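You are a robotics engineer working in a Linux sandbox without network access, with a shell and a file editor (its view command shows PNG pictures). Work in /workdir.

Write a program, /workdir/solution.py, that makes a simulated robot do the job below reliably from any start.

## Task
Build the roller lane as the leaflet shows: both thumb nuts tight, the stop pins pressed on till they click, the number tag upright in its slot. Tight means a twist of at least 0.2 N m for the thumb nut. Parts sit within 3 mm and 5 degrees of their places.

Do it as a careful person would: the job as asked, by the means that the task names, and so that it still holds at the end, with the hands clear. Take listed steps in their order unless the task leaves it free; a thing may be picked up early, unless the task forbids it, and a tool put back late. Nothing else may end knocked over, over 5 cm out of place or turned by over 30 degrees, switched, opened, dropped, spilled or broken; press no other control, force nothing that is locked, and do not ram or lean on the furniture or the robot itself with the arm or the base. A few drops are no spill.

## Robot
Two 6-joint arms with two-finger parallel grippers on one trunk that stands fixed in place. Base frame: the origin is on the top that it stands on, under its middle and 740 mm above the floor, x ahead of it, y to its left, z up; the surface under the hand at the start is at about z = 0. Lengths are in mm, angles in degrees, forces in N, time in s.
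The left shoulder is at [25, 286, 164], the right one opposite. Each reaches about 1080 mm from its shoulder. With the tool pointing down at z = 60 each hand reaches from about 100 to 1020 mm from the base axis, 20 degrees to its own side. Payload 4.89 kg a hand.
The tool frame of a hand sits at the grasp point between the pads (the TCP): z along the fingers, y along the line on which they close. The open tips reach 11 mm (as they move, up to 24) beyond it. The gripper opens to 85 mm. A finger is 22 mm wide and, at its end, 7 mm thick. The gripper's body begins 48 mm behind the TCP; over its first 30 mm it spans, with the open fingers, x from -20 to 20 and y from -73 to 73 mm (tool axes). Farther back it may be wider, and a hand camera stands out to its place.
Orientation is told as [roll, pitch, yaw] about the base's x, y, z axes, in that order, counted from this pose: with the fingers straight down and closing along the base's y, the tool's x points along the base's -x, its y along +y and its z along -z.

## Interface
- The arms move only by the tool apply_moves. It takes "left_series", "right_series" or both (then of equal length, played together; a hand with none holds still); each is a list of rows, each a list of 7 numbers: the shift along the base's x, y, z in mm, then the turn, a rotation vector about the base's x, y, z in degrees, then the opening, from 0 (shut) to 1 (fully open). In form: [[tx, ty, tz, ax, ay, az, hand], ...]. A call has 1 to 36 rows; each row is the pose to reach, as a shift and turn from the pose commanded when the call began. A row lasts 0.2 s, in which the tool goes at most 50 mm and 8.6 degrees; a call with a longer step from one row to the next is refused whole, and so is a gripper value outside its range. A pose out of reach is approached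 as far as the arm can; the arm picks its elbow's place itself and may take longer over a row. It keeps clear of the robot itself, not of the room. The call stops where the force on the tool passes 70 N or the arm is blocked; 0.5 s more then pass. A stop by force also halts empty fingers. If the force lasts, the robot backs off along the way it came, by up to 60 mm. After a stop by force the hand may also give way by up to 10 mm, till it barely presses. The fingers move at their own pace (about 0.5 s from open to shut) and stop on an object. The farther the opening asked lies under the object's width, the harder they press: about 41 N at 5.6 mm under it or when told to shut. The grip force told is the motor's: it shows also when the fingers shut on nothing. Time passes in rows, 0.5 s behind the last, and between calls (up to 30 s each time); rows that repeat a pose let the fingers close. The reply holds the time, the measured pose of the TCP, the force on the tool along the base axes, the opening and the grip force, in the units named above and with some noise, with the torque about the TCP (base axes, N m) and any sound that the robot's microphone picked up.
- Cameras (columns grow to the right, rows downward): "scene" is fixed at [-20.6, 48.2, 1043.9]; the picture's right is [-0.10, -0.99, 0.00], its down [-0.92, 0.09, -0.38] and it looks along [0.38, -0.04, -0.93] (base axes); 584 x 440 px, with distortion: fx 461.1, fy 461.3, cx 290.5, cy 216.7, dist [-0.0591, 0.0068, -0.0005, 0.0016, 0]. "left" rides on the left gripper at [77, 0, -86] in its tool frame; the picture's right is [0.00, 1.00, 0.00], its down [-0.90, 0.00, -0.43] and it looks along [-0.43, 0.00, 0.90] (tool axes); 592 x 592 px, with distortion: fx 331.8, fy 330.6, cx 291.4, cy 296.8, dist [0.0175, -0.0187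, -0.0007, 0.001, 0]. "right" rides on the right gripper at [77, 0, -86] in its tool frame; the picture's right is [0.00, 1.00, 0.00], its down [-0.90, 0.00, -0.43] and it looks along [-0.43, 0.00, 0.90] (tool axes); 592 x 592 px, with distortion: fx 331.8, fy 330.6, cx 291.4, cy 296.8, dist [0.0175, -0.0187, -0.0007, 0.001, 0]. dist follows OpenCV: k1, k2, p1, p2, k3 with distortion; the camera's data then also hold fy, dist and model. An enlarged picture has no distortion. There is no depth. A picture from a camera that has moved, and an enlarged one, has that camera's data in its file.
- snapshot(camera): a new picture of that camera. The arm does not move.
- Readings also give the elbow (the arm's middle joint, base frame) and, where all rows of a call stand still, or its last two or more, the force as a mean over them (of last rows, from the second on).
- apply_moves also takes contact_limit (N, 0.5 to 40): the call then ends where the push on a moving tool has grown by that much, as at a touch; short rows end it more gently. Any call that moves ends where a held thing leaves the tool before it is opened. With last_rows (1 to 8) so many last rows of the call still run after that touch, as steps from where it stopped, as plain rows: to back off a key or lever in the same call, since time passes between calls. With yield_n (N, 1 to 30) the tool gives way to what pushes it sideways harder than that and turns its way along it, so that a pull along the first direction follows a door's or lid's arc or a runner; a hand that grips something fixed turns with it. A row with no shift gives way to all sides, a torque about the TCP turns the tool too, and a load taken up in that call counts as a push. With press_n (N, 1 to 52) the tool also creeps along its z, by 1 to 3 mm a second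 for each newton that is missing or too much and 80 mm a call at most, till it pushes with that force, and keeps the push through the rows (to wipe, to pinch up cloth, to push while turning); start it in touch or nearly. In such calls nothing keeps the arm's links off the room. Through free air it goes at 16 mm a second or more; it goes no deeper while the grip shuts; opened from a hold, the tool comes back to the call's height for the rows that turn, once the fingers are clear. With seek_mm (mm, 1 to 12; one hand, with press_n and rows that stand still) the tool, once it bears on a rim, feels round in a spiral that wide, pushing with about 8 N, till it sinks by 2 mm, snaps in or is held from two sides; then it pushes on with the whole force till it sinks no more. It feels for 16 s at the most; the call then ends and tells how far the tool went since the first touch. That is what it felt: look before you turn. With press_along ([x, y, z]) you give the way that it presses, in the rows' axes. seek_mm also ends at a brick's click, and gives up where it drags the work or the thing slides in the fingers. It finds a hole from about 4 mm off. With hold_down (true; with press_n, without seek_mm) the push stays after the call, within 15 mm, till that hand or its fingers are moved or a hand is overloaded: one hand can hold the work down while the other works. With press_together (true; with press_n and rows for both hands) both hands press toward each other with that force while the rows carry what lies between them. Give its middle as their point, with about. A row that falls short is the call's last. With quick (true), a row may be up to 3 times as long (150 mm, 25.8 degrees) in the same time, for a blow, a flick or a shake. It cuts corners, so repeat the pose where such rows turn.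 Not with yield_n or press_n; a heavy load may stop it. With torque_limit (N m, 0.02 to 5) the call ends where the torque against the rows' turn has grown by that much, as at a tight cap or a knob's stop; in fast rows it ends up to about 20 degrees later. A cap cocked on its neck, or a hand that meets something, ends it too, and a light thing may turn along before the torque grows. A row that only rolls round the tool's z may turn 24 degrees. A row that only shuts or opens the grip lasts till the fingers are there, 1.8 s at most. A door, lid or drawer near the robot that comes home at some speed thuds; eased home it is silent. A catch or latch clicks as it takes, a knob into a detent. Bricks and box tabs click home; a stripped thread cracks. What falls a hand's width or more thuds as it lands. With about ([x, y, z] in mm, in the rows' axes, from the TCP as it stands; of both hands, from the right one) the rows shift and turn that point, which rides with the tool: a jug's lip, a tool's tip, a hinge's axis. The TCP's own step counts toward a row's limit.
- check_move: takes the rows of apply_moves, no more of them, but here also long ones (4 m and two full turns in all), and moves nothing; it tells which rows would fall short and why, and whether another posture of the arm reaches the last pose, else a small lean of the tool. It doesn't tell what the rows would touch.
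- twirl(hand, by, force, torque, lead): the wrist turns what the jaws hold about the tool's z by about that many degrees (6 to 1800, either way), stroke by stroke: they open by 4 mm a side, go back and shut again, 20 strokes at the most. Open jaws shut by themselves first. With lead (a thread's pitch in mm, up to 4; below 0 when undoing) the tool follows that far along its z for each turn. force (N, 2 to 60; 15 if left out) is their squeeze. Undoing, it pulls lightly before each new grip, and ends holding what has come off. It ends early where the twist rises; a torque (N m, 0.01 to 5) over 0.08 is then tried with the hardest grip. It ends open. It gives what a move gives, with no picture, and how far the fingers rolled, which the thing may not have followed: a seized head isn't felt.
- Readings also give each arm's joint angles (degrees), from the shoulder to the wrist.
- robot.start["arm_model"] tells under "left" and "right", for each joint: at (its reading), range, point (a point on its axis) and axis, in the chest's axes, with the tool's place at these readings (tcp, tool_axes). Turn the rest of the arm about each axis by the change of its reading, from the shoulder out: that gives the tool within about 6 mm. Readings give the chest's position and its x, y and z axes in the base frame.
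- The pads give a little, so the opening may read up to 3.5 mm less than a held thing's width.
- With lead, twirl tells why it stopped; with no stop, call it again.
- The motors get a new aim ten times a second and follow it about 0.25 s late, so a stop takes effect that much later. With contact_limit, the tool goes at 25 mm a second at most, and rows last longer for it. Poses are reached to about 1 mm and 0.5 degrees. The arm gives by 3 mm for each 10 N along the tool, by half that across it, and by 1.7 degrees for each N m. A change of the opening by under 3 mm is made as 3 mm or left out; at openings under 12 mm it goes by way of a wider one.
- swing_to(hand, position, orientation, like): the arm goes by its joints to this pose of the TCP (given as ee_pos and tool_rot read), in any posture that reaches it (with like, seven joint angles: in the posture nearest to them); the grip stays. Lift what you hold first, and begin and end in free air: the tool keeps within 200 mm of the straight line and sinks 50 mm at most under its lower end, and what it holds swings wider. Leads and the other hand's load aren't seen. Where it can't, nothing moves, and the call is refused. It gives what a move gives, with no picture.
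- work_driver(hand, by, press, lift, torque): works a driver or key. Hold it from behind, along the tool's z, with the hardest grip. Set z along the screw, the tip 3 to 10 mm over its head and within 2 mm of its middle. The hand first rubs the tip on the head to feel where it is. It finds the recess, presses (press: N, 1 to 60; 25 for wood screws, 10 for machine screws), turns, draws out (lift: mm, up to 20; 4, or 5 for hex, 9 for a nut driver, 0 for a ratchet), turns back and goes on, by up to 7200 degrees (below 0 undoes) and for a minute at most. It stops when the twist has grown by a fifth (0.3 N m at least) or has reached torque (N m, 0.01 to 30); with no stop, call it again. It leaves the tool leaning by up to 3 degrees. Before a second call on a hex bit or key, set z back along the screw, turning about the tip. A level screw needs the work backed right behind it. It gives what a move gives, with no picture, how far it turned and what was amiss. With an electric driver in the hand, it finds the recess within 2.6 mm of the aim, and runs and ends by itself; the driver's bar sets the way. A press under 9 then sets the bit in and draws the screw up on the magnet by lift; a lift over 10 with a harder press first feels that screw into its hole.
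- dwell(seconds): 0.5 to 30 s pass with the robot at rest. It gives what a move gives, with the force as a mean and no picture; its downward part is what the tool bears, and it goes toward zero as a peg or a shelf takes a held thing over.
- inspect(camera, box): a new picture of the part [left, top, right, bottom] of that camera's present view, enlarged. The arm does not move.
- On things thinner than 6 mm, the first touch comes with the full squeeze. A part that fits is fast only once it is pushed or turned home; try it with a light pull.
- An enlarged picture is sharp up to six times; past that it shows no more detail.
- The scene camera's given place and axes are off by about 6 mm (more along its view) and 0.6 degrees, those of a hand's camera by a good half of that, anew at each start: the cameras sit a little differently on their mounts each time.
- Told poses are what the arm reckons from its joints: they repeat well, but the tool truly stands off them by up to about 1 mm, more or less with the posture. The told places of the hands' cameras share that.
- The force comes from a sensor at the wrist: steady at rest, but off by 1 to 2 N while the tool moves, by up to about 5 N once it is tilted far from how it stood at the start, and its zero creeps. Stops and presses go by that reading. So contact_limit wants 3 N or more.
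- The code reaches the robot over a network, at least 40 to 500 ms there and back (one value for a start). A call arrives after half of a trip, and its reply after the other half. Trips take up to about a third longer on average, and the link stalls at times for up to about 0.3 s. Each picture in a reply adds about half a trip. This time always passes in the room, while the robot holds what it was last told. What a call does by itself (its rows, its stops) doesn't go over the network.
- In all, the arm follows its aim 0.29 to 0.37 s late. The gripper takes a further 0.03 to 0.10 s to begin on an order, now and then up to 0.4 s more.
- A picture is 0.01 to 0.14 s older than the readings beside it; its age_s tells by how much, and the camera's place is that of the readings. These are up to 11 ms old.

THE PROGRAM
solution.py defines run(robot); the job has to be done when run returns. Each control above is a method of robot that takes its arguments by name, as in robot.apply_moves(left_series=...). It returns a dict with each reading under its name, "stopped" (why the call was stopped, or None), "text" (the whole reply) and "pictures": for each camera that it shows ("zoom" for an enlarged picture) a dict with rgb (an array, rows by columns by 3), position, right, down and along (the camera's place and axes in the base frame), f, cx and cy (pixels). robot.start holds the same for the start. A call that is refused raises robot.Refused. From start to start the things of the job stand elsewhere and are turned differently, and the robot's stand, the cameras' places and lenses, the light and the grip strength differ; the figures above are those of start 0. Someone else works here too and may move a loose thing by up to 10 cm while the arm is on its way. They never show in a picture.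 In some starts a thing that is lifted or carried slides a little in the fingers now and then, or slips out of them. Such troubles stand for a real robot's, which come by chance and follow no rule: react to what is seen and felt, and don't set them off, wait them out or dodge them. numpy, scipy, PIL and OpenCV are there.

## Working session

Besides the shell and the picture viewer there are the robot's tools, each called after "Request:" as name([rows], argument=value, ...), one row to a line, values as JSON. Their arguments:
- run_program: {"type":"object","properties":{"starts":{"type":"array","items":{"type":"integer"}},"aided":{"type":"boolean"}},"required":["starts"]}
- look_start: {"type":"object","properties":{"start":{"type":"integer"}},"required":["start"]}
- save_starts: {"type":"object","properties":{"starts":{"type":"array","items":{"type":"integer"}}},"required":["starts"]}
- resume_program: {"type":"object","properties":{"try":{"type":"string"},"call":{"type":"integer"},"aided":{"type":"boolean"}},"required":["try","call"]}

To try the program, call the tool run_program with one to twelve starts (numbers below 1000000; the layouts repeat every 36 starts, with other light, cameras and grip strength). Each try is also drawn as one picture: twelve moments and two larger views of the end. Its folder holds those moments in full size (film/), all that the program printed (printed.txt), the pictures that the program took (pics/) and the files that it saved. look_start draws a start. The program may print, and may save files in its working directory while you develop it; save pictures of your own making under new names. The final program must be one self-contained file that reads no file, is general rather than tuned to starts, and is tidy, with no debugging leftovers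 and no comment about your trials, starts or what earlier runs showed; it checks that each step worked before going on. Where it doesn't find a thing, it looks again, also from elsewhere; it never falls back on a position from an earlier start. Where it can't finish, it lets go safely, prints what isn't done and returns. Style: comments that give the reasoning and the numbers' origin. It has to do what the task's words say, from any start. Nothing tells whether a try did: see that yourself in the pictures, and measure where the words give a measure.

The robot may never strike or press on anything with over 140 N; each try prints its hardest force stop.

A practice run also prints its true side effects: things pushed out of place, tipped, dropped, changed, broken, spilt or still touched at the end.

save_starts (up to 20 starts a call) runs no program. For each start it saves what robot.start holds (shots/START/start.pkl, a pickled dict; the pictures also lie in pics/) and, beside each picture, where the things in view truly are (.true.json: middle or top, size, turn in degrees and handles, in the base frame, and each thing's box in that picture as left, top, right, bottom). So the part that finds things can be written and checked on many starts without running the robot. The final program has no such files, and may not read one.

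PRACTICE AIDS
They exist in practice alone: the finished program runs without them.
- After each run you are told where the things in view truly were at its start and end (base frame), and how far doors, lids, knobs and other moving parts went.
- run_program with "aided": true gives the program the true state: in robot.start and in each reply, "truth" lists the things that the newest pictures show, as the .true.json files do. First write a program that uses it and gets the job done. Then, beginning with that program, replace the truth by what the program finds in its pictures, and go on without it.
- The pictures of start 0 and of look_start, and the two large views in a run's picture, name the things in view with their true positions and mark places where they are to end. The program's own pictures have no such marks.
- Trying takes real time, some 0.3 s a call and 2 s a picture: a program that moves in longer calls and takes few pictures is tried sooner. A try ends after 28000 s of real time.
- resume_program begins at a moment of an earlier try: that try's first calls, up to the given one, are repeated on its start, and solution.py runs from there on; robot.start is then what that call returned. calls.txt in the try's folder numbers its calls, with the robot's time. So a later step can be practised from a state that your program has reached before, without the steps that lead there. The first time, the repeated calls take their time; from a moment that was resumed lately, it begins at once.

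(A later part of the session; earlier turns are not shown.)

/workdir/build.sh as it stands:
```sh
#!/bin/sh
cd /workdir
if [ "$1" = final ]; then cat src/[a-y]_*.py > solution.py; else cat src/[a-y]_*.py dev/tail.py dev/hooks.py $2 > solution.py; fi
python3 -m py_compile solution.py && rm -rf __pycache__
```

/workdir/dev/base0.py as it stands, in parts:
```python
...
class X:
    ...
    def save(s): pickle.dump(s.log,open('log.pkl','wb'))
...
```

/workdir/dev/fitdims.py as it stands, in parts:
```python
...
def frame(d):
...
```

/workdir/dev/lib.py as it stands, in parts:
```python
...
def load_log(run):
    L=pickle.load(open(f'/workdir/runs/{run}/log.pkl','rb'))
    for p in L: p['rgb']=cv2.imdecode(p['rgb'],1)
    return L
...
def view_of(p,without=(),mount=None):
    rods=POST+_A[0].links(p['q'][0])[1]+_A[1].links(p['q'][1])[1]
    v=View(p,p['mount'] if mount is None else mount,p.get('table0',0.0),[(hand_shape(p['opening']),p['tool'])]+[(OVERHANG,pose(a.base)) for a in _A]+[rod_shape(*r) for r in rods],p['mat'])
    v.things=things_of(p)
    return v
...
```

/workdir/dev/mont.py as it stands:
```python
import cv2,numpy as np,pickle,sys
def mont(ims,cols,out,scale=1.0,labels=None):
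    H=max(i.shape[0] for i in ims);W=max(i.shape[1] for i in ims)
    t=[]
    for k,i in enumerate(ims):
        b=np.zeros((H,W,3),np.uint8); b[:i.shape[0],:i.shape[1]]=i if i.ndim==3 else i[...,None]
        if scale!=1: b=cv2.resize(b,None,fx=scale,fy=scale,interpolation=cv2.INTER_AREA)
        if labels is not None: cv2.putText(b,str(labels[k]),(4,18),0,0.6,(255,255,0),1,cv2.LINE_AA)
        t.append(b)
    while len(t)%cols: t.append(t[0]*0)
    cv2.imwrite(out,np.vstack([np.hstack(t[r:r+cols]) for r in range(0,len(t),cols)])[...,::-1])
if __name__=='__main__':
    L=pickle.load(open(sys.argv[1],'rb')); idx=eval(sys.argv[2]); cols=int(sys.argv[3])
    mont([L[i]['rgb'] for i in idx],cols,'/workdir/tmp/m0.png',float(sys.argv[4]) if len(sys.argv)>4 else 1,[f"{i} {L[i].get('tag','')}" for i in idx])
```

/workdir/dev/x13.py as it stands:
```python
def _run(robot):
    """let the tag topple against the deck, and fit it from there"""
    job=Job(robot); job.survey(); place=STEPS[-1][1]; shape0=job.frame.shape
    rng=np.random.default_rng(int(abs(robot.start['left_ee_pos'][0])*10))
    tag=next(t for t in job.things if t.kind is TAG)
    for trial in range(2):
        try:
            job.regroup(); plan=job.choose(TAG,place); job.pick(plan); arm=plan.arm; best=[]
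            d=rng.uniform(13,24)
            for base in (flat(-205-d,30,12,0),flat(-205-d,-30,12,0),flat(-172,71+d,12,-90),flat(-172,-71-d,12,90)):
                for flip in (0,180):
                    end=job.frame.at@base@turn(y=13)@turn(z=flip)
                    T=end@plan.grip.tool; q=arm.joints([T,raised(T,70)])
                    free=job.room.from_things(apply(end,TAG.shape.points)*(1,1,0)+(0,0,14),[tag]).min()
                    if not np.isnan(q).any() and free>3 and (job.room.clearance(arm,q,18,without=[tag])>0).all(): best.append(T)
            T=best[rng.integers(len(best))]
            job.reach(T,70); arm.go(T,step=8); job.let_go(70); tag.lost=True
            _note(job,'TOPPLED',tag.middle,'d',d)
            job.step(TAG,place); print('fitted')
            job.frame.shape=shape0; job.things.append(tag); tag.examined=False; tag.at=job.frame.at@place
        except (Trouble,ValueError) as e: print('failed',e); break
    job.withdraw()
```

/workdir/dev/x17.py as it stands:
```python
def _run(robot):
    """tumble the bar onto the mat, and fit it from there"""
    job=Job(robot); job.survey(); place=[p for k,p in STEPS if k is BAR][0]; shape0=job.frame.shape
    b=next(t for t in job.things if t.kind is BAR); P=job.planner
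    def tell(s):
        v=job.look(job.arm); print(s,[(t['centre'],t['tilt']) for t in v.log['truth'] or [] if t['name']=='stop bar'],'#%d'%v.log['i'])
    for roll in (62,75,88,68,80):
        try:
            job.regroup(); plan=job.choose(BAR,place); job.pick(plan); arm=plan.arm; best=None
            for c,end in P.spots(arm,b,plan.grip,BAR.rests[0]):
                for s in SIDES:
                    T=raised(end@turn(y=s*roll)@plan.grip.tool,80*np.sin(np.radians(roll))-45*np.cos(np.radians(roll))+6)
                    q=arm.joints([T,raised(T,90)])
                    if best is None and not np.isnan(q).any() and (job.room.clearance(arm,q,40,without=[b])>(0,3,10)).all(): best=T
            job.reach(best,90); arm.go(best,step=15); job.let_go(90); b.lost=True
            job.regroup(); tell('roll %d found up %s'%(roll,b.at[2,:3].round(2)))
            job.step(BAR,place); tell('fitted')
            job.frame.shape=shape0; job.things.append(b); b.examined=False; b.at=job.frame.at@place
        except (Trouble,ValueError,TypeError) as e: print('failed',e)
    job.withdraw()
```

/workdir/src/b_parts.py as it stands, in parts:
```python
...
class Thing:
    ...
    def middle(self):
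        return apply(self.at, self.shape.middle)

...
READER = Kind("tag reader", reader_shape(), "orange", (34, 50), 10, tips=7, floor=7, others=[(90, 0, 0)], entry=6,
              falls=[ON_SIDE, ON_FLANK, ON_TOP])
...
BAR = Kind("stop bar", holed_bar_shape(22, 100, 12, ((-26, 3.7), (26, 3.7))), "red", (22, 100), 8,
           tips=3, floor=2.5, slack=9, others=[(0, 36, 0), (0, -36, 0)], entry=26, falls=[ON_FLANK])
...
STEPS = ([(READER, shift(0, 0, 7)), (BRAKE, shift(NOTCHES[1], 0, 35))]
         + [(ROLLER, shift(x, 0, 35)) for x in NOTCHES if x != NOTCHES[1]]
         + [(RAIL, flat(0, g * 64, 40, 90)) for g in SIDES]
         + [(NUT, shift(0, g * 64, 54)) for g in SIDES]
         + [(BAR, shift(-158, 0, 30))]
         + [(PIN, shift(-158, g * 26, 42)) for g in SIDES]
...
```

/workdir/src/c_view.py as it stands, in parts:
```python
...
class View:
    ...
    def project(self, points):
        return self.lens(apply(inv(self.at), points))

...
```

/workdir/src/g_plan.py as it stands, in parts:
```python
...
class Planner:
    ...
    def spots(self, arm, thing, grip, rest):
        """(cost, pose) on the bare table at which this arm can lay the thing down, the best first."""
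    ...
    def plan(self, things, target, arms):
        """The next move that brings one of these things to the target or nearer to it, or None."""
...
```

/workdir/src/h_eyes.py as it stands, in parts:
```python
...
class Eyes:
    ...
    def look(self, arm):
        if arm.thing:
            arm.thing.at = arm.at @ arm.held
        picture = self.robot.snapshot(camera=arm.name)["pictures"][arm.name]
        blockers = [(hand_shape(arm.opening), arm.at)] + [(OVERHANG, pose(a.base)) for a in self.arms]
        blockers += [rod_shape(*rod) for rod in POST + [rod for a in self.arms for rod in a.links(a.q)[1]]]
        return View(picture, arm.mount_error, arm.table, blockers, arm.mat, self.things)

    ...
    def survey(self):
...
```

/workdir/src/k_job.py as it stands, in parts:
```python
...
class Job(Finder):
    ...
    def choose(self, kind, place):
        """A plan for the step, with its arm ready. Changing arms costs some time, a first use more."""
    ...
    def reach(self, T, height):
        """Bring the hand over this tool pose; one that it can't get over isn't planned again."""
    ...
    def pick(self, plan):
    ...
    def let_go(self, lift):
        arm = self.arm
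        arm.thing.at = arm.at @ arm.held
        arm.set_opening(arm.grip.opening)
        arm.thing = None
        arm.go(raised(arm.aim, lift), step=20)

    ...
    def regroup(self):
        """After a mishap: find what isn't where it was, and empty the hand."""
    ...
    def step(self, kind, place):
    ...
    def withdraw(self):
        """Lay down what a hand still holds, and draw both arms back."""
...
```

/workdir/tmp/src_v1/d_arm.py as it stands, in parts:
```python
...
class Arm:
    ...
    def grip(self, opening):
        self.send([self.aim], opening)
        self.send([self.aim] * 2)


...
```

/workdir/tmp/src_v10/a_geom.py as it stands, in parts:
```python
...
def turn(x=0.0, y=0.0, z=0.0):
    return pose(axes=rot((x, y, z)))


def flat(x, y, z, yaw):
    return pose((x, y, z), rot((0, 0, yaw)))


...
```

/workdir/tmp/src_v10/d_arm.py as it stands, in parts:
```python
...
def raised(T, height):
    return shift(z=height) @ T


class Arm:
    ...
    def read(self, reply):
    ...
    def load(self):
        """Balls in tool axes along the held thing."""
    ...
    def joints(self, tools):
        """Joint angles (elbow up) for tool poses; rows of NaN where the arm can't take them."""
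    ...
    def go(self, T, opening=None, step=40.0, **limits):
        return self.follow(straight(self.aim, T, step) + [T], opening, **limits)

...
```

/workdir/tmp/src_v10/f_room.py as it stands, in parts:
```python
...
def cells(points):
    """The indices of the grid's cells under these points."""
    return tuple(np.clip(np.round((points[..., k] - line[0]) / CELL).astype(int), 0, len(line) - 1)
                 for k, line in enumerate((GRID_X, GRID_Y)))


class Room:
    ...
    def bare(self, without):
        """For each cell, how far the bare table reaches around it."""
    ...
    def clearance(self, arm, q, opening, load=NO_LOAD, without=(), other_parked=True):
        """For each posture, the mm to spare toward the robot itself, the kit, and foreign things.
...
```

```bash
cd /workdir && for r in 16 17; do echo == $r; grep "EXAM\|choose\|drag\|TROUBLE\|HEARD\|lower\|locate " runs/070_start$r/notes.txt | cut -c1-170 | sed -n 9,48p; done; cat dev/t59.py; cat dev/t57.py
```

```text
== 16
  [71 197s] choose ===== stop bar right cost 4.18 tilt 0  
  [73 200s] locate #21 frame [0.83, 0.83, 0.83] err [ 0.3  1.3 -0. ]
  [73 200s] locate #21 stop bar [0.95, 0.95, 0.95] err [-0.2  1.5 -0.1]
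  [76 208s] lower proud 0.27 off [-0.8  -0.79] deg 0.19 
  [92 245s] EXAM #24 stop bar q 0.52 [ 473.7 -264.4   14.2] [-1.    0.01 -0.  ] cpu 8 ([479.0, -255.0, 14.0], 90, 49.0)
  [136 382s] EXAM #39 stop bar q 0 cpu 4 ([479.0, -255.0, 14.0], 90, 49.0)
  [146 417s] EXAM #42 stop bar q 0 cpu 5 ([479.0, -255.0, 14.0], 90, 49.0)
  [153 438s] EXAM #45 stop bar q 0 cpu 4 ([479.0, -255.0, 14.0], 90, 49.0)
  [160 459s] EXAM #48 stop bar q 0 cpu 5 ([479.0, -255.0, 14.0], 90, 49.0)
  [167 480s] EXAM #51 stop bar q 0 cpu 5 ([479.0, -255.0, 14.0], 90, 49.0)
  [207 588s] choose TROUBLE no grip reaches both the stop bar and its place
  [248 713s] choose TROUBLE no grip reaches both the stop bar and its place
  [289 835s] choose TROUBLE no grip reaches both the stop bar and its place
  [330 957s] choose TROUBLE no grip reaches both the stop bar and its place
== 17
  [74 202s] choose ===== stop bar right cost 4.16 tilt 0  
  [76 204s] locate #21 frame [0.65, 0.65, 0.65] err [ 0.2 -0.2 -0.1]
  [76 204s] locate #21 stop bar [0.95, 0.95, 0.94] err [ 0.1  0.3 -0.5]
  [79 212s] lower proud -0.16 off [ 0.27 -0.26] deg 0.43 
  [96 252s] EXAM #24 stop bar q 1.04 [ 479.3 -219.6    6.1] [ 0.04 -0.    1.  ] cpu 17 ([479.0, -220.0, 6.0], 0, -97.0)
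  [97 252s] choose ===== stop bar right cost 11.35 tilt 30  
  [100 275s] locate #26 stop bar [0.85, 0.85, 0.85] err [-0.2  0.7  0. ]
  [103 281s] lower proud -0.49 off [ 0.21 -0.19] deg 0.4 
  [112 304s] lower proud 0.2 off [ 0.08 -0.14] deg 0.19 touch 1N
  [117 308s] choose ===== stop bar right cost 4.16 tilt 0  
  [120 316s] locate #30 frame [0.68, 0.68, 0.68] err [ 0.2 -0.1 -0.2]
  [120 316s] locate #30 stop bar [0.94, 0.94, 0.94] err [ 0.3  0.  -0.6]
  [123 323s] lower proud 0.16 off [0.03 0.06] deg 0.33 
   HEARD call 133 thud
  [138 355s] EXAM #33 stop bar q 1.02 [ 413.7 -185.9   12.2] [-1.   -0.03  0.08] cpu 11 ([413.0, -187.0, 13.0], 86, 92.0)
  [183 479s] choose ===== stop bar right cost -0.19 tilt 0  TABLE [ 425.9  -208.86   11.  ]
  [185 489s] locate #49 stop bar [0.25, 0.39, 0.39] err [ 1.4 -0.5 -1.8]
  [188 493s] lower proud 8.24 off [0.04 0.08] deg 0.16 touch -0N
  [189 496s] drag [  9.4  -17.65  -0.  ]
  [197 518s] EXAM #52 stop bar q 0.81 [ 414.9 -186.5   12.7] [-1.   -0.03  0.05] cpu 14 ([414.0, -187.0, 13.0], 86, 92.0)
  [197 518s] choose ===== stop bar right cost -0.11 tilt 0  TABLE [ 426.87 -209.56   11.  ]
  [200 543s] locate #53 stop bar [0.56, 0.54, 0.54] err [ 0.7  0.8 -1.8]
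  [203 548s] lower proud 3.44 off [ 0.62 -0.36] deg 0.43 touch 0N
  [204 551s] drag [  9.2  -17.76  -0.  ]
  [212 570s] EXAM #56 stop bar q 0.95 [ 415.5 -186.4   12.9] [-1.   -0.02  0.08] cpu 15 ([415.0, -187.0, 13.0], 86, 93.0)
  [225 622s] choose ===== stop bar left cost 0.26 tilt 0  TABLE [ 427.31 -209.6    11.  ]
  [228 636s] locate #62 stop bar [0.25, 0.45, 0.45] err [ 2.3 -0.7 -2. ]
  [231 641s] lower proud 2.32 off [ 0.56 -0.58] deg 0.37 touch 1N
  [233 647s] drag [  9.07 -17.83  -0.  ]
  [241 667s] EXAM #65 stop bar q 0.79 [ 418.1 -182.7   13.6] [-0.99 -0.06  0.09] cpu 14 ([417.0, -183.0, 13.0], 84, 94.0)
  [241 667s] choose ===== stop bar left cost 1.26 tilt 0  TABLE [ 426.87 -207.23   11.  ]
  [244 692s] locate #66 stop bar [0.28, 0.43, 0.43] err [ 1.4 -1.5 -2. ]
  [247 697s] lower proud 2.13 off [ 0.3  -1.01] deg 0.35 touch 0N
  [249 703s] drag [  6.73 -18.83  -0.  ]
  [258 726s] EXAM #69 stop bar q 0.92 [ 418.  -182.6    5.6] [-0.05  0.01  1.  ] cpu 15 ([417.0, -183.0, 6.0], 0, 95.0)
  [258 726s] choose ===== stop bar left cost 5.31 tilt 0  
  [261 748s] locate #70 stop bar [0.9, 0.9, 0.9] err [ 1.5  0.7 -0.2]
  [264 755s] lower proud 0.02 off [0.08 0.13] deg 0.14 
  [272 771s] lower proud 0.28 off [ 0.02 -0.04] deg 0.27 touch 1N
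  [277 776s] choose ===== stop bar left cost 4.06 tilt 0  
exec(open('/workdir/dev/lib.py').read())
run=sys.argv[1]; c=np.array(eval(sys.argv[2]),float); ids=[int(a) for a in sys.argv[3:]]
L=load_log(run); tiles=[]
for i in ids:
    v=view_of(L[i]); x,y=v.project(c[None])[0]
    M=np.array([[3.5,0,200-3.5*x],[0,3.5,200-3.5*y]]); tiles.append(cv2.warpAffine(v.rgb,M,(400,400),flags=cv2.INTER_CUBIC))
from PIL import Image
Image.fromarray(np.vstack([np.hstack(tiles[k:k+3]) for k in range(0,len(tiles),3)])).save('tmp/crop.png')
exec(open('/workdir/dev/lib.py').read())
run=sys.argv[1]; i=int(sys.argv[2])
L=load_log(run); J=job_of(run,i,L); e=L[i]['exam']; thing=J.things[e['thing']]
views=[jview(J,L[k]).among_things(but=thing) for k in range(i-e['n']+1,i+1)]
seat=J.frame.at@STEPS[-1][1]
_f=fit
def fit(views,shape,T,*a,**k):
    R,q=_f(views,shape,T,*a,**k); off=inv(seat)@R
    print(a[0],apply(off,thing.shape.middle).round(1),off[2,:3].round(2),'q %.2f'%q,'leg %.2f'%legibility(views,R))
    return R,q
m,T=J.best_pose(views,thing,e['place']); print(m,inv(seat)@T)
tiles=[]
for P in (None,T,seat):
  row=[]
  for v in views:
    x,y=v.project(apply(seat,TAG.shape.middle)[None])[0]
    M=np.array([[5,0,200-5*x],[0,5,200-5*y]]); im=cv2.warpAffine(v.rgb,M,(400,400),flags=cv2.INTER_CUBIC)
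    if P is not None:
        for p in v.visible_edges(TAG.shape,P)[1]: cv2.circle(im,tuple(int(round(c)) for c in M@np.r_[p,1]),2,(255,0,0),-1)
    row.append(im)
  tiles.append(np.hstack(row))
from PIL import Image
Image.fromarray(np.vstack(tiles)).save('tmp/tag.png')
```

```bash
cd /workdir && cat > dev/crop.py <<'EOF'
# crop.py out.png name run:i ... : crops round the true place of a thing
exec(open('/workdir/dev/lib.py').read())
from PIL import Image
Ls={}; ims=[]
for a in sys.argv[3:]:
    run,i=a.split(':')
    if run not in Ls: Ls[run]=pickle.load(open(f'/workdir/runs/{run}/log.pkl','rb'))
    p=dict(Ls[run][int(i)]); p['rgb']=cv2.imdecode(p['rgb'],1); v=view_of(p)
    tr=[t for t in p['truth'] or [] if t['name']==sys.argv[2]]
    x,y=v.project(np.array([tr[0]['centre']],float))[0] if tr else (296,200)
    im=cv2.warpAffine(p['rgb'],np.array([[1.5,0,160-1.5*x],[0,1.5,160-1.5*y]]),(320,320),flags=cv2.INTER_CUBIC)
    cv2.putText(im,f"{a[4:]} {[(t['centre'][2],t['tilt']) for t in tr]}",(3,14),0,0.45,(255,255,0)); ims.append(im)
ims+=[0*ims[0]]*(-len(ims)%4)
Image.fromarray(np.vstack([np.hstack(ims[k:k+4]) for k in range(0,len(ims),4)])).save(sys.argv[1])
EOF
python3 dev/crop.py tmp/s.png "stop bar" 070_start16:12 070_start16:14 070_start16:15 070_start16:17 070_start16:22 070_start16:23 070_start16:24 070_start16:52 070_start17:31 070_start17:32 070_start17:33 070_start17:35
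```

```text
(no output)
```

View /workdir/tmp/s.png

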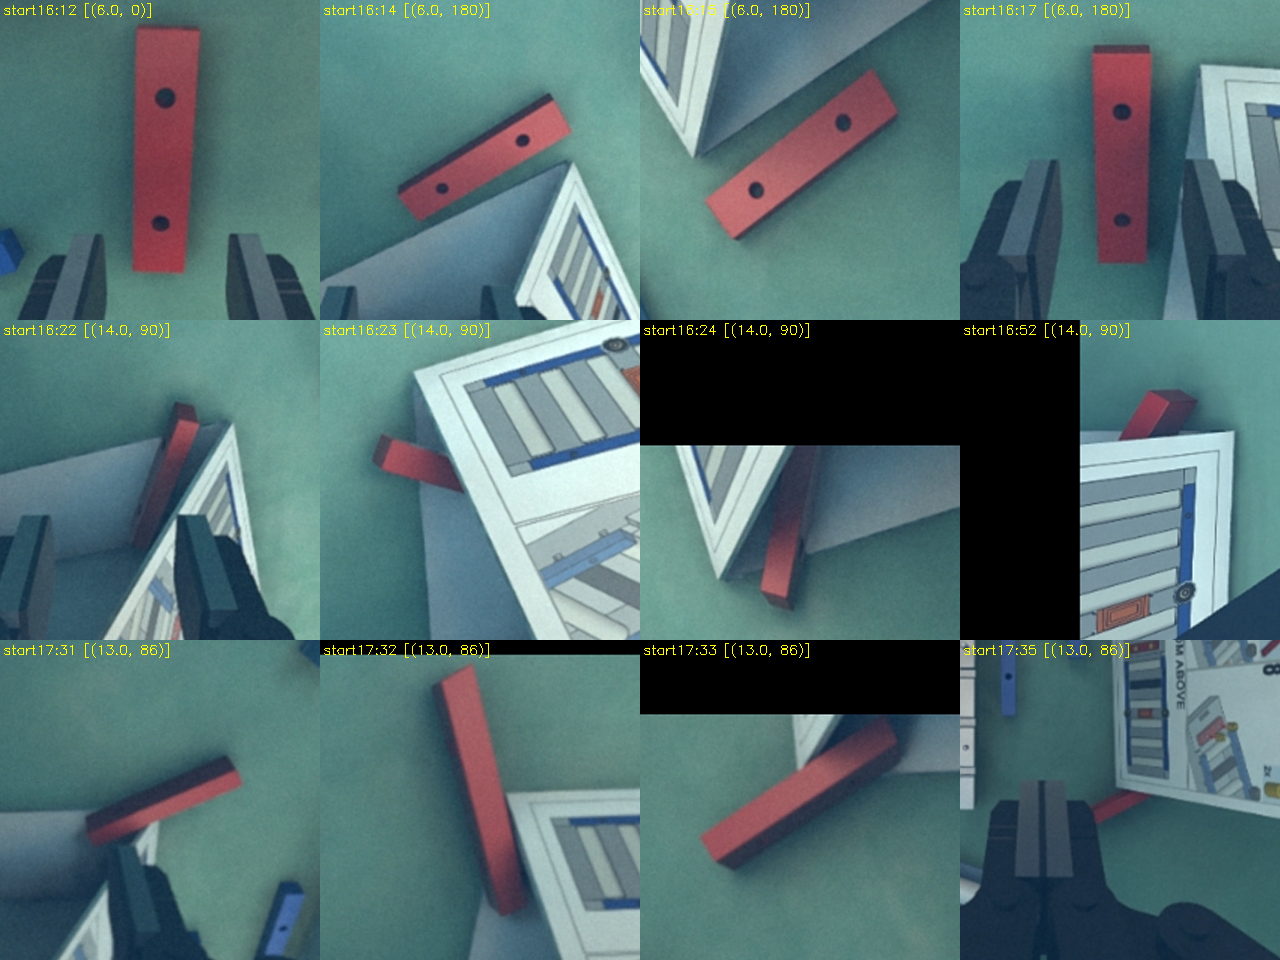

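```bash
cd /workdir && python3 - <<'EOF'
s=open('dev/x17.py').read()
s=s.replace("for c,end in P.spots(arm,b,plan.grip,BAR.rests[0]):","bare=job.room.bare(b)\n            for c,end in sorted(P.spots(arm,b,plan.grip,BAR.rests[0]),key=lambda s:-bare[cells(s[1][:3,3])]):")
s=s.replace("(62,75,88,68,80)","(88,75,90,84,78,86,72,89)")
s=s.replace("            job.step(BAR,place); tell('fitted')","            if b.at[2,2]>.9: continue\n            job.step(BAR,place); tell('fitted')")
s=s.replace("print('failed',e)","print('failed',e); break")
open('dev/x17.py','w').write(s)
EOF
./build.sh x dev/x17.py && echo ok
```

```text
ok
```

Request:
run_program(starts=[14,18], aided=true)

```text
start 14: the program ran to its end; ended at 598 s after 233 calls; force stops 0; side effects: none; picture: runs/071_start14/film.png
truly, at the start (base frame, mm): lane frame middle [183.0, -9.0, 33.0], turned -80.0 degrees; tag reader middle [303.0, 316.0, 8.0], turned 173.0 degrees; lane roller middle [199.0, -278.0, 24.0], turned -61.0 degrees; brake roller middle [280.0, -425.0, 24.0], turned -61.0 degrees; lane roller middle [219.0, -315.0, 24.0], turned -61.0 degrees; lane roller middle [240.0, -352.0, 24.0], turned -61.0 degrees; lane roller middle [260.0, -388.0, 24.0], turned -61.0 degrees; lane roller middle [301.0, -462.0, 24.0], turned -61.0 degrees; guide rail middle [348.0, -26.0, 7.0], turned -88.0 degrees; guide rail middle [392.0, -41.0, 7.0], turned -86.0 degrees; stop bar middle [453.0, 369.0, 6.0], turned -53.0 degrees; number tag middle [341.0, 185.0, 24.0], turned 0.0 degrees; thumb nut middle [427.0, 277.0, 9.0], turned -70.0 degrees; stop pin middle [407.0, 171.0, 11.0], turned -87.0 degrees; thumb nut middle [195.0, 325.0, 9.0], turned 37.0 degrees; stop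 pin middle [355.0, 233.0, 11.0], turned 122.0 degrees
truly, at the end (base frame, mm): lane frame middle [183.0, -9.0, 33.0], turned -80.0 degrees; tag reader middle [303.0, 316.0, 8.0], turned 173.0 degrees; lane roller middle [199.0, -278.0, 24.0], turned -61.0 degrees; brake roller middle [280.0, -425.0, 24.0], turned -61.0 degrees; lane roller middle [219.0, -315.0, 24.0], turned -61.0 degrees; lane roller middle [240.0, -352.0, 24.0], turned -61.0 degrees; lane roller middle [260.0, -388.0, 24.0], turned -61.0 degrees; lane roller middle [301.0, -462.0, 24.0], turned -61.0 degrees; guide rail middle [348.0, -26.0, 7.0], turned -88.0 degrees; guide rail middle [392.0, -41.0, 7.0], turned -86.0 degrees; stop bar middle [470.0, -345.0, 6.0], turned 35.0 degrees; number tag middle [341.0, 185.0, 24.0], turned 0.0 degrees; thumb nut middle [427.0, 277.0, 9.0], turned -70.0 degrees; stop pin middle [407.0, 171.0, 11.0], turned -87.0 degrees; thumb nut middle [195.0, 325.0, 9.0], turned 37.0 degrees; stop pin middle [355.0, 233.0, 11.0], turned 122.0 degrees
roll 88 found up [-0.  0.  1.] [([476.0, -321.0, 6.0], 0)] #16
roll 75 found up [0. 0. 1.] [([520.0, -422.0, 6.0], 0)] #21
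roll 90 found up [ 0. -0.  1.] [([511.0, -290.0, 6.0], 180)] #26
roll 84 found up [-1. -0. -0.] [([467.0, -365.0, 11.0], 90)] #31
fitted [([160.0, 120.0, 36.0], 180)] #39
roll 78 found up [ 0. -0.  1.] [([582.0, -391.0, 6.0], 0)] #44
roll 86 found up [ 0. -0.  1.] [([453.0, -307.0, 6.0], 0)] #49
roll 72 found up [ 0. -0.  1.] [([576.0, -389.0, 6.0], 0)] #54
roll 89 found up [0. 0. 1.] [([470.0, -345.0, 6.0], 0)] #59

start 18: the program ran to its end; ended at 583 s after 233 calls; force stops 0; side effects: none; picture: runs/071_start18/film.png
truly, at the start (base frame, mm): lane frame middle [296.0, 102.0, 33.0], turned -91.0 degrees; tag reader middle [173.0, 121.0, 8.0], turned 73.0 degrees; lane roller middle [414.0, -185.0, 24.0], turned -107.0 degrees; brake roller middle [365.0, -346.0, 24.0], turned -107.0 degrees; lane roller middle [401.0, -225.0, 24.0], turned -107.0 degrees; lane roller middle [389.0, -265.0, 24.0], turned -107.0 degrees; lane roller middle [377.0, -306.0, 24.0], turned -107.0 degrees; lane roller middle [353.0, -386.0, 24.0], turned -107.0 degrees; guide rail middle [415.0, 133.0, 7.0], turned -90.0 degrees; guide rail middle [469.0, 112.0, 7.0], turned -90.0 degrees; stop bar middle [276.0, 441.0, 6.0], turned -80.0 degrees; number tag middle [165.0, 320.0, 24.0], turned 13.0 degrees; thumb nut middle [478.0, 334.0, 9.0], turned -118.0 degrees; stop pin middle [289.0, 310.0, 11.0], turned 10.0 degrees; thumb nut middle [242.0, 374.0, 9.0], turned -90.0 degrees; stop pin middle [356.0, 431.0, 11.0], turned 16.0 degrees
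truly, at the end (base frame, mm): lane frame middle [296.0, 102.0, 33.0], turned -91.0 degrees; tag reader middle [173.0, 121.0, 8.0], turned 73.0 degrees; lane roller middle [414.0, -185.0, 24.0], turned -107.0 degrees; brake roller middle [365.0, -346.0, 24.0], turned -107.0 degrees; lane roller middle [401.0, -225.0, 24.0], turned -107.0 degrees; lane roller middle [389.0, -265.0, 24.0], turned -107.0 degrees; lane roller middle [377.0, -306.0, 24.0], turned -107.0 degrees; lane roller middle [353.0, -386.0, 24.0], turned -107.0 degrees; guide rail middle [415.0, 133.0, 7.0], turned -90.0 degrees; guide rail middle [469.0, 112.0, 7.0], turned -90.0 degrees; stop bar middle [64.0, -152.0, 6.0], turned -81.0 degrees; number tag middle [165.0, 320.0, 24.0], turned 13.0 degrees; thumb nut middle [478.0, 334.0, 9.0], turned -118.0 degrees; stop pin middle [289.0, 310.0, 11.0], turned 10.0 degrees; thumb nut middle [242.0, 374.0, 9.0], turned -90.0 degrees; stop pin middle [356.0, 431.0, 11.0], turned 16.0 degrees
roll 88 found up [-0.  0.  1.] [([86.0, -186.0, 6.0], 180)] #16
roll 75 found up [-0. -0.  1.] [([215.0, -195.0, 6.0], 0)] #21
roll 90 found up [0. 0. 1.] [([224.0, -314.0, 6.0], 0)] #36
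roll 84 found up [-0. -0.  1.] [([186.0, -198.0, 6.0], 180)] #41
roll 78 found up [0. 0. 1.] [([180.0, -172.0, 6.0], 0)] #46
roll 86 found up [-0.  0.  1.] [([62.0, -142.0, 6.0], 0)] #51
roll 72 found up [ 0. -0.  1.] [([37.0, -114.0, 6.0], 0)] #56
roll 89 found up [-0. -0.  1.] [([64.0, -152.0, 6.0], 0)] #61
```

```bash
cd /workdir && cat > dev/x18.py <<'EOF'
def _run(robot):
    """drop the reader in and around the frame, and fit it from there"""
    job=Job(robot); job.survey(); place=STEPS[0][1]; shape0=job.frame.shape
    rng=np.random.default_rng(int(abs(robot.start['left_ee_pos'][0])*10))
    b=next(t for t in job.things if t.kind is READER); P=job.planner
    def tell(s):
        v=job.look(job.arm); print(s,[(t['centre'],t['tilt']) for t in v.log['truth'] or [] if t['name']=='tag reader'],'#%d'%v.log['i'])
    for trial in range(6):
        try:
            job.regroup(); plan=job.choose(READER,place); job.pick(plan); arm=plan.arm
            for _ in range(300):
                end=job.frame.at@flat(rng.uniform(-200,100),rng.uniform(-85,85),rng.uniform(75,95),rng.uniform(0,360))@turn(x=rng.uniform(-50,50))
                T=end@plan.grip.tool; q=arm.joints([T,raised(T,30)])
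                if not np.isnan(q).any() and (job.room.clearance(arm,q,48,without=[b])>(5,8,10)).all(): break
            job.reach(T,30); arm.go(T,step=15); job.let_go(30); b.lost=True
            job.regroup(); tell('found %s up %s'%(b.middle.round(),b.at[2,:3].round(2)))
            job.step(READER,place); tell('   fitted')
            job.frame.shape=shape0; job.things.append(b); b.examined=False; b.at=job.frame.at@place
        except Hopeless as e: print('failed',e); break
        except (Trouble,ValueError,TypeError) as e: print('staging failed',e)
    job.withdraw()
EOF
./build.sh x dev/x18.py && echo ok
```

```text
ok
```

Request:
run_program(starts=[2,13,21], aided=true)

```text
start 2: the program ran to its end; ended at 1016 s after 424 calls; force stops 0; side effects: none; picture: runs/072_start2/film.png
truly, at the start (base frame, mm): lane frame middle [296.0, -295.0, 33.0], turned -88.0 degrees; tag reader middle [407.0, -69.0, 8.0], turned 145.0 degrees; lane roller middle [294.0, -593.0, 24.0], turned -109.0 degrees; brake roller middle [240.0, -753.0, 24.0], turned -109.0 degrees; lane roller middle [280.0, -633.0, 24.0], turned -109.0 degrees; lane roller middle [267.0, -673.0, 24.0], turned -109.0 degrees; lane roller middle [254.0, -713.0, 24.0], turned -109.0 degrees; lane roller middle [227.0, -793.0, 24.0], turned -109.0 degrees; guide rail middle [409.0, -408.0, 7.0], turned -91.0 degrees; guide rail middle [465.0, -257.0, 7.0], turned 90.0 degrees; stop bar middle [580.0, 95.0, 6.0], turned -99.0 degrees; number tag middle [176.0, -71.0, 24.0], turned -19.0 degrees; thumb nut middle [222.0, 50.0, 9.0], turned -111.0 degrees; stop pin middle [420.0, 4.0, 11.0], turned 70.0 degrees; thumb nut middle [315.0, -3.0, 9.0], turned 107.0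 degrees; stop pin middle [142.0, -283.0, 11.0], turned -161.0 degrees
truly, at the end (base frame, mm): lane frame middle [296.0, -295.0, 33.0], turned -88.0 degrees; tag reader middle [267.0, -212.0, 15.0], turned 90.0 degrees; lane roller middle [294.0, -593.0, 24.0], turned -109.0 degrees; brake roller middle [240.0, -753.0, 24.0], turned -109.0 degrees; lane roller middle [280.0, -633.0, 24.0], turned -109.0 degrees; lane roller middle [267.0, -673.0, 24.0], turned -109.0 degrees; lane roller middle [254.0, -713.0, 24.0], turned -109.0 degrees; lane roller middle [227.0, -793.0, 24.0], turned -109.0 degrees; guide rail middle [412.0, -409.0, 7.0], turned -91.0 degrees; guide rail middle [465.0, -257.0, 7.0], turned 90.0 degrees; stop bar middle [580.0, 95.0, 6.0], turned -99.0 degrees; number tag middle [176.0, -71.0, 24.0], turned -19.0 degrees; thumb nut middle [222.0, 50.0, 9.0], turned -111.0 degrees; stop pin middle [420.0, 4.0, 11.0], turned 70.0 degrees; thumb nut middle [315.0, -3.0, 9.0], turned 107.0 degrees; stop pin middle [142.0, -283.0, 11.0], turned -161.0 degrees
found [ 307. -241.   24.] up [-0.99  0.04 -0.09] [([310.0, -243.0, 24.0], 90)] #23
   fitted [([297.0, -323.0, 15.0], 0)] #29
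found [ 413. -397.   22.] up [ 0.  0. -1.] [([413.0, -397.0, 22.0], 180)] #34
tag reader: it slipped out of the fingers
   fitted [([295.0, -323.0, 18.0], 7)] #45
found [ 271. -258.   15.] up [ 0. -0.  1.] [([273.0, -258.0, 15.0], 0)] #50
tag reader: it stops 11 mm above its place and 0 mm beside it
   fitted [([297.0, -323.0, 15.0], 0)] #59
found [ 281. -402.   15.] up [-0. -0. -1.] [([282.0, -403.0, 15.0], 180)] #64
   fitted [([297.0, -322.0, 15.0], 0)] #70
found [ 266. -212.   15.] up [-0.  0.  1.] [([267.0, -212.0, 15.0], 0)] #75
failed no grip reaches both the tag reader and its place

start 13: the program ran to its end; ended at 800 s after 348 calls; force stops 0; side effects: none; picture: runs/072_start13/film.png
truly, at the start (base frame, mm): lane frame middle [312.0, 39.0, 33.0], turned -91.0 degrees; tag reader middle [596.0, 285.0, 8.0], turned -73.0 degrees; lane roller middle [366.0, -240.0, 24.0], turned -88.0 degrees; brake roller middle [372.0, -408.0, 24.0], turned -88.0 degrees; lane roller middle [368.0, -282.0, 24.0], turned -88.0 degrees; lane roller middle [369.0, -324.0, 24.0], turned -88.0 degrees; lane roller middle [371.0, -366.0, 24.0], turned -88.0 degrees; lane roller middle [374.0, -450.0, 24.0], turned -88.0 degrees; guide rail middle [425.0, 24.0, 7.0], turned -91.0 degrees; guide rail middle [464.0, -52.0, 7.0], turned -90.0 degrees; stop bar middle [357.0, 272.0, 6.0], turned 96.0 degrees; number tag middle [216.0, 302.0, 24.0], turned -13.0 degrees; thumb nut middle [415.0, 355.0, 9.0], turned 179.0 degrees; stop pin middle [455.0, 237.0, 11.0], turned 15.0 degrees; thumb nut middle [121.0, 111.0, 9.0], turned 70.0 degrees; stop pin middle [502.0, 324.0, 11.0], turned 15.0 degrees
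truly, at the end (base frame, mm): lane frame middle [312.0, 39.0, 33.0], turned -91.0 degrees; tag reader middle [311.0, 11.0, 15.0], turned -90.0 degrees; lane roller middle [366.0, -240.0, 24.0], turned -88.0 degrees; brake roller middle [372.0, -408.0, 24.0], turned -88.0 degrees; lane roller middle [368.0, -282.0, 24.0], turned -88.0 degrees; lane roller middle [369.0, -324.0, 24.0], turned -88.0 degrees; lane roller middle [371.0, -366.0, 24.0], turned -88.0 degrees; lane roller middle [374.0, -450.0, 24.0], turned -88.0 degrees; guide rail middle [425.0, 24.0, 7.0], turned -91.0 degrees; guide rail middle [464.0, -52.0, 7.0], turned -90.0 degrees; stop bar middle [357.0, 272.0, 6.0], turned 96.0 degrees; number tag middle [216.0, 302.0, 24.0], turned -13.0 degrees; stop pin middle [455.0, 237.0, 11.0], turned 15.0 degrees; thumb nut middle [121.0, 111.0, 9.0], turned 70.0 degrees; stop pin middle [502.0, 324.0, 11.0], turned 15.0 degrees
found [322. 134.  14.] up [0. 0. 1.] [([323.0, 134.0, 15.0], 0)] #16
   fitted [([311.0, 12.0, 15.0], 0)] #20
found [152. -39.   7.] up [ 0.  0. -1.] [([152.0, -40.0, 8.0], 180)] #25
   fitted [([311.0, 11.0, 15.0], 0)] #31
found [294.  98.  14.] up [-0.  0.  1.] [([293.0, 98.0, 15.0], 0)] #36
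   fitted [([312.0, 11.0, 15.0], 0)] #40
found [306.  62.  14.] up [-0.  0.  1.] [([305.0, 62.0, 15.0], 0)] #45
   fitted [([312.0, 12.0, 15.0], 0)] #49
found [327. 121.  15.] up [ 0.  0. -1.] [([327.0, 121.0, 15.0], 180)] #54
   fitted [([311.0, 12.0, 15.0], 0)] #61
found [114. 188.   7.] up [-0. -0.  1.] [([114.0, 188.0, 8.0], 0)] #66
   fitted [([311.0, 11.0, 15.0], 0)] #70

start 21: the program ran to its end; ended at 1049 s after 407 calls; force stops 0; side effects: none; picture: runs/072_start21/film.png
truly, at the start (base frame, mm): lane frame middle [248.0, -74.0, 33.0], turned -97.0 degrees; tag reader middle [342.0, 199.0, 8.0], turned -155.0 degrees; lane roller middle [338.0, -330.0, 24.0], turned -99.0 degrees; brake roller middle [313.0, -496.0, 24.0], turned -99.0 degrees; lane roller middle [332.0, -372.0, 24.0], turned -99.0 degrees; lane roller middle [326.0, -413.0, 24.0], turned -99.0 degrees; lane roller middle [319.0, -455.0, 24.0], turned -99.0 degrees; lane roller middle [306.0, -538.0, 24.0], turned -99.0 degrees; guide rail middle [366.0, -70.0, 7.0], turned -91.0 degrees; guide rail middle [403.0, -40.0, 7.0], turned -91.0 degrees; stop bar middle [405.0, 353.0, 6.0], turned -139.0 degrees; number tag middle [153.0, 167.0, 24.0], turned 8.0 degrees; thumb nut middle [328.0, 296.0, 9.0], turned 91.0 degrees; stop pin middle [129.0, 101.0, 11.0], turned -92.0 degrees; thumb nut middle [39.0, 183.0, 9.0], turned -40.0 degrees; stop pin middle [419.0, 144.0, 11.0], turned -43.0 degrees
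truly, at the end (base frame, mm): lane frame middle [248.0, -74.0, 33.0], turned -97.0 degrees; tag reader middle [366.0, 82.0, 8.0], turned -97.0 degrees; lane roller middle [338.0, -330.0, 24.0], turned -99.0 degrees; brake roller middle [313.0, -496.0, 24.0], turned -99.0 degrees; lane roller middle [332.0, -372.0, 24.0], turned -99.0 degrees; lane roller middle [326.0, -413.0, 24.0], turned -99.0 degrees; lane roller middle [319.0, -455.0, 24.0], turned -99.0 degrees; lane roller middle [306.0, -538.0, 24.0], turned -99.0 degrees; guide rail middle [370.0, -72.0, 7.0], turned -88.0 degrees; guide rail middle [404.0, -40.0, 7.0], turned -90.0 degrees; stop bar middle [405.0, 353.0, 6.0], turned -139.0 degrees; number tag middle [153.0, 167.0, 24.0], turned 8.0 degrees; thumb nut middle [328.0, 296.0, 9.0], turned 91.0 degrees; stop pin middle [129.0, 101.0, 11.0], turned -92.0 degrees; thumb nut middle [39.0, 183.0, 9.0], turned -40.0 degrees; stop pin middle [419.0, 144.0, 11.0], turned -43.0 degrees
found [ 205. -277.   10.] up [-0.08  0.08 -0.99] [([206.0, -278.0, 11.0], 173)] #26
   fitted [([244.0, -101.0, 15.0], 0)] #32
found [88. -2.  7.] up [-0.  0. -1.] [([89.0, -4.0, 8.0], 180)] #37
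   fitted [([244.0, -102.0, 15.0], 0)] #44
found [317.  80.  37.] up [-0.  0.  1.] [([317.0, 79.0, 38.0], 0)] #49
   fitted [([244.0, -102.0, 15.0], 0)] #53
found [ 440. -181.    7.] up [ 0. -0. -1.] [([440.0, -180.0, 8.0], 180)] #58
   fitted [([244.0, -102.0, 15.0], 0)] #65
found [366.  83.   7.] up [ 0. -0.  1.] [([366.0, 82.0, 8.0], 0)] #70
failed no grip reaches both the tag reader and its place
```

```bash
cd /workdir && grep -v "STOP.*sank" runs/072_start2/notes.txt | sed -n '/EXAM #33/,/EXAM #58/p' | cut -c1-190 | head -70; python3 dev/crop.py tmp/s.png "tag reader" 072_start2:41 072_start2:42 072_start2:43 072_start2:44 072_start2:72 072_start2:73 072_start2:74 072_start2:75 072_start21:67 072_start21:68 072_start21:69 072_start21:70
```

```text
  [142 354s] EXAM #33 tag reader q 1.15 [ 412.8 -396.5   22.3] [ 0.05  0.02 -1.  ] cpu 9 ([413.0, -397.0, 22.0], 180, 43.0)
  [143 354s] choose ===== tag reader right cost 4.59 tilt 37  TABLE [400.   80.   24.7]
  [145 367s] locate #35 tag reader [0.99, 0.99, 0.99] err [-0.4  0.   0.4]
  [148 374s] lower proud 0.09 off [ 0.05 -0.28] deg 0.22 
  [151 379s] pick opening 33.8 grip 33.8
  [155 392s] lower proud 1.89 off [0.2  0.08] deg 0.32 touch 1N
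  [158 397s] set_down [400.   80.   24.7]
  [158 397s] choose ===== tag reader right cost 0.07 tilt 45  TABLE [520.    0.   -0.3]
  [160 404s] locate #36 tag reader [0.42, 0.68, 0.68] err [-1.1  1.6 -0.2]
  [164 415s] lower proud -0.44 off [-0.06  0.  ] deg 0.26 
  [167 421s] pick opening 33.8 grip 33.5
  [170 431s] lower proud 5.97 off [ 0.4 -0.2] deg 0.42 touch 0N
  [173 436s] set_down [520.    0.   -0.3]
  [173 436s] choose ===== tag reader right cost 2.89 tilt 10  
  [175 439s] locate #37 tag reader [0.45, 0.8, 0.8] err [-0.6 -0.4 -0.4]
  [178 446s] lower proud 0.09 off [-0.19  0.18] deg 0.11 
  [181 452s] pick opening 33.8 grip 33.8
  [183 455s] in_hand #38 [0.94, 0.94, 0.94] [ 0.    0.67 -0.26 -0.12  0.   -0.11] err [-0.6  0.4 -0.8]
  [183 455s] locate_frame [0.79, 0.79] [ 296.12 -321.93   -0.14] -88.57
   STOP call 185 stopped in row 3 (right hand): the held thing left the tool; the commanded pose is now the [298.5, -321.5, 54.9]
  [185 458s] lower TROUBLE it slipped out of the fingers
  [185 458s] put TROUBLE it slipped out of the fingers
  [192 474s] EXAM #41 tag reader q 0.9 [ 296.1 -322.    13.8] [0.07 0.04 1.  ] cpu 10 ([296.0, -320.0, 18.0], 11, 93.0)
  [192 474s] choose ===== tag reader right cost 6.21 tilt 9  
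  [195 492s] locate #42 tag reader [0.65, 0.72, 0.72] err [ 1.5 -1.6 -4. ]
  [198 499s] lower proud -0.4 off [ 0.07 -0.48] deg 0.12 
  [201 505s] pick opening 36.0 grip 34.0
  [203 506s] in_hand #43 [0.46, 0.46, 0.51] [ 0.75 -0.53 -0.1  -0.08 -0.02 -0.26] err [-0.  -0.9 -3.5]
  [203 506s] locate_frame [0.8, 0.8] [ 295.96 -322.06   -0.03] -88.55
  [206 512s] lower proud 5.09 off [-0.01  0.19] deg 0.24 touch 1N
   SEEK call 207 ['the right tool went since the first touch: [-0.9, -2.1, -1.9]', 'stopped in row 3 (right hand): it sank and bears again, or is held from two sides; the commanded pose is n
  [211 523s] locate_frame [0.8, 0.8] [ 296.29 -322.01    0.12] -88.56
  [211 523s] put #44 [(0.6, array([ 0.9, -0.3,  0.4,  0.5])), (0.6, array([ 0.9, -0.3,  0.4,  0.5]))]
  [212 523s] choose ===== tag reader right cost 5.63 tilt 10  
  [214 526s] locate #46 frame [0.84, 0.84, 0.84] err [-0.5  0.6  0.2]
  [214 526s] locate #46 tag reader [0.52, 0.58, 0.58] err [ 0.7 -0.1 -3.6]
  [217 534s] lower proud -0.03 off [0.53 0.03] deg 0.4 
  [220 540s] pick opening 33.8 grip 33.3
  [233 572s] EXAM #49 tag reader q 1.02 [ 271.5 -257.5   15.2] [ 0.05 -0.01  1.  ] cpu 10 ([273.0, -258.0, 15.0], 0, -20.0)
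  [234 572s] choose ===== tag reader right cost 5.26 tilt 20  
  [236 586s] locate #51 tag reader [0.74, 0.74, 0.74] err [-1.3  0.1  0.6]
  [239 594s] lower proud -0.46 off [ 0.5  -0.21] deg 0.35 
  [242 599s] pick opening 50.0 grip 33.9
  [244 603s] in_hand #52 [0.67, 0.85, 0.85] [-0.07  1.06  2.15 -0.18  5.73  0.24] err [ 0.6 -0.1  2.4]
  [244 603s] locate_frame [0.86, 0.86] [ 296.55 -321.59    0.31] -88.56
  [247 609s] lower proud 4.64 off [ 0.8  -0.02] deg 0.3 touch 0N
   SEEK call 248 ['the right tool went since the first touch: [-0.3, -1.3, 0.1]', 'stopped in row 3 (right hand): it sank and bears again, or is held from two sides; the commanded pose is no
  [251 618s] in_hand #53 [0.72, 0.73, 0.71] [-0.22  0.8   2.13 -0.18  5.77  0.21] err [-0.1  0.2  2.4]
  [251 618s] locate_frame [0.84, 0.84] [ 296.35 -321.64    0.13] -88.53
  [254 624s] lower proud 10.7 off [ 0.05 -0.35] deg 0.04 touch -0N
  [257 627s] in_hand #54 [0.79, 0.77, 0.77] [-0.16  0.79  2.12 -0.18  5.82  0.24] err [0.1 0.1 3.2]
  [257 627s] locate_frame [0.87, 0.87] [ 296.4  -321.48    0.24] -88.54
  [260 633s] lower proud 4.8 off [0.09 0.19] deg 0.06 touch 1N
   SEEK call 261 ['the right tool went since the first touch: [0.1, -1.5, 0.0]', 'stopped in row 3 (right hand): it sank and bears again, or is held from two sides; the commanded pose is now
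  [264 642s] in_hand #55 [0.79, 0.79, 0.79] [-0.4   1.03  2.14 -0.18  5.84  0.24] err [-0.2  0.   3. ]
  [264 642s] locate_frame [0.87, 0.87] [ 296.62 -321.48    0.29] -88.51
  [267 648s] lower proud 10.74 off [ 0.12 -0.33] deg 0.14 touch 1N
  [268 650s] put TROUBLE it stops 11 mm above its place and 0 mm beside it
  [271 659s] lower proud 2.16 off [0.2  0.57] deg 0.15 touch 0N
  [274 664s] set_down [520.    0.   -0.3]
  [274 664s] choose ===== tag reader right cost 2.89 tilt 10  
  [276 668s] locate #56 tag reader [0.8, 0.8, 0.8] err [-1.   0.  -0.4]
  [279 676s] lower proud 0.15 off [ 0.32 -0.21] deg 0.3 
  [282 681s] pick opening 33.8 grip 34.1
  [284 685s] in_hand #57 [0.95, 0.95, 0.95] [-0.22 -0.14 -0.32 -0.16  0.2   0.1 ] err [-0.4  0.6 -0.9]
  [284 685s] locate_frame [0.82, 0.82] [ 296.15 -321.78   -0.02] -88.58
  [287 690s] lower proud 6.05 off [-0.19 -0.6 ] deg 0.23 touch -0N
   SEEK call 288 ['the right tool went since the first touch: [0.2, -0.2, -5.7]', 'stopped in row 3 (right hand): it sank and bears again, or is held from two sides; the commanded pose is no
  [292 700s] locate_frame [0.81, 0.81] [ 296.26 -321.8     0.09] -88.57
  [292 700s] put #58 [(0.81, array([ 0.6, -0.2,  0.2, -0.1])), (0.81, array([ 0.6, -0.2,  0.2, -0.1]))]
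```

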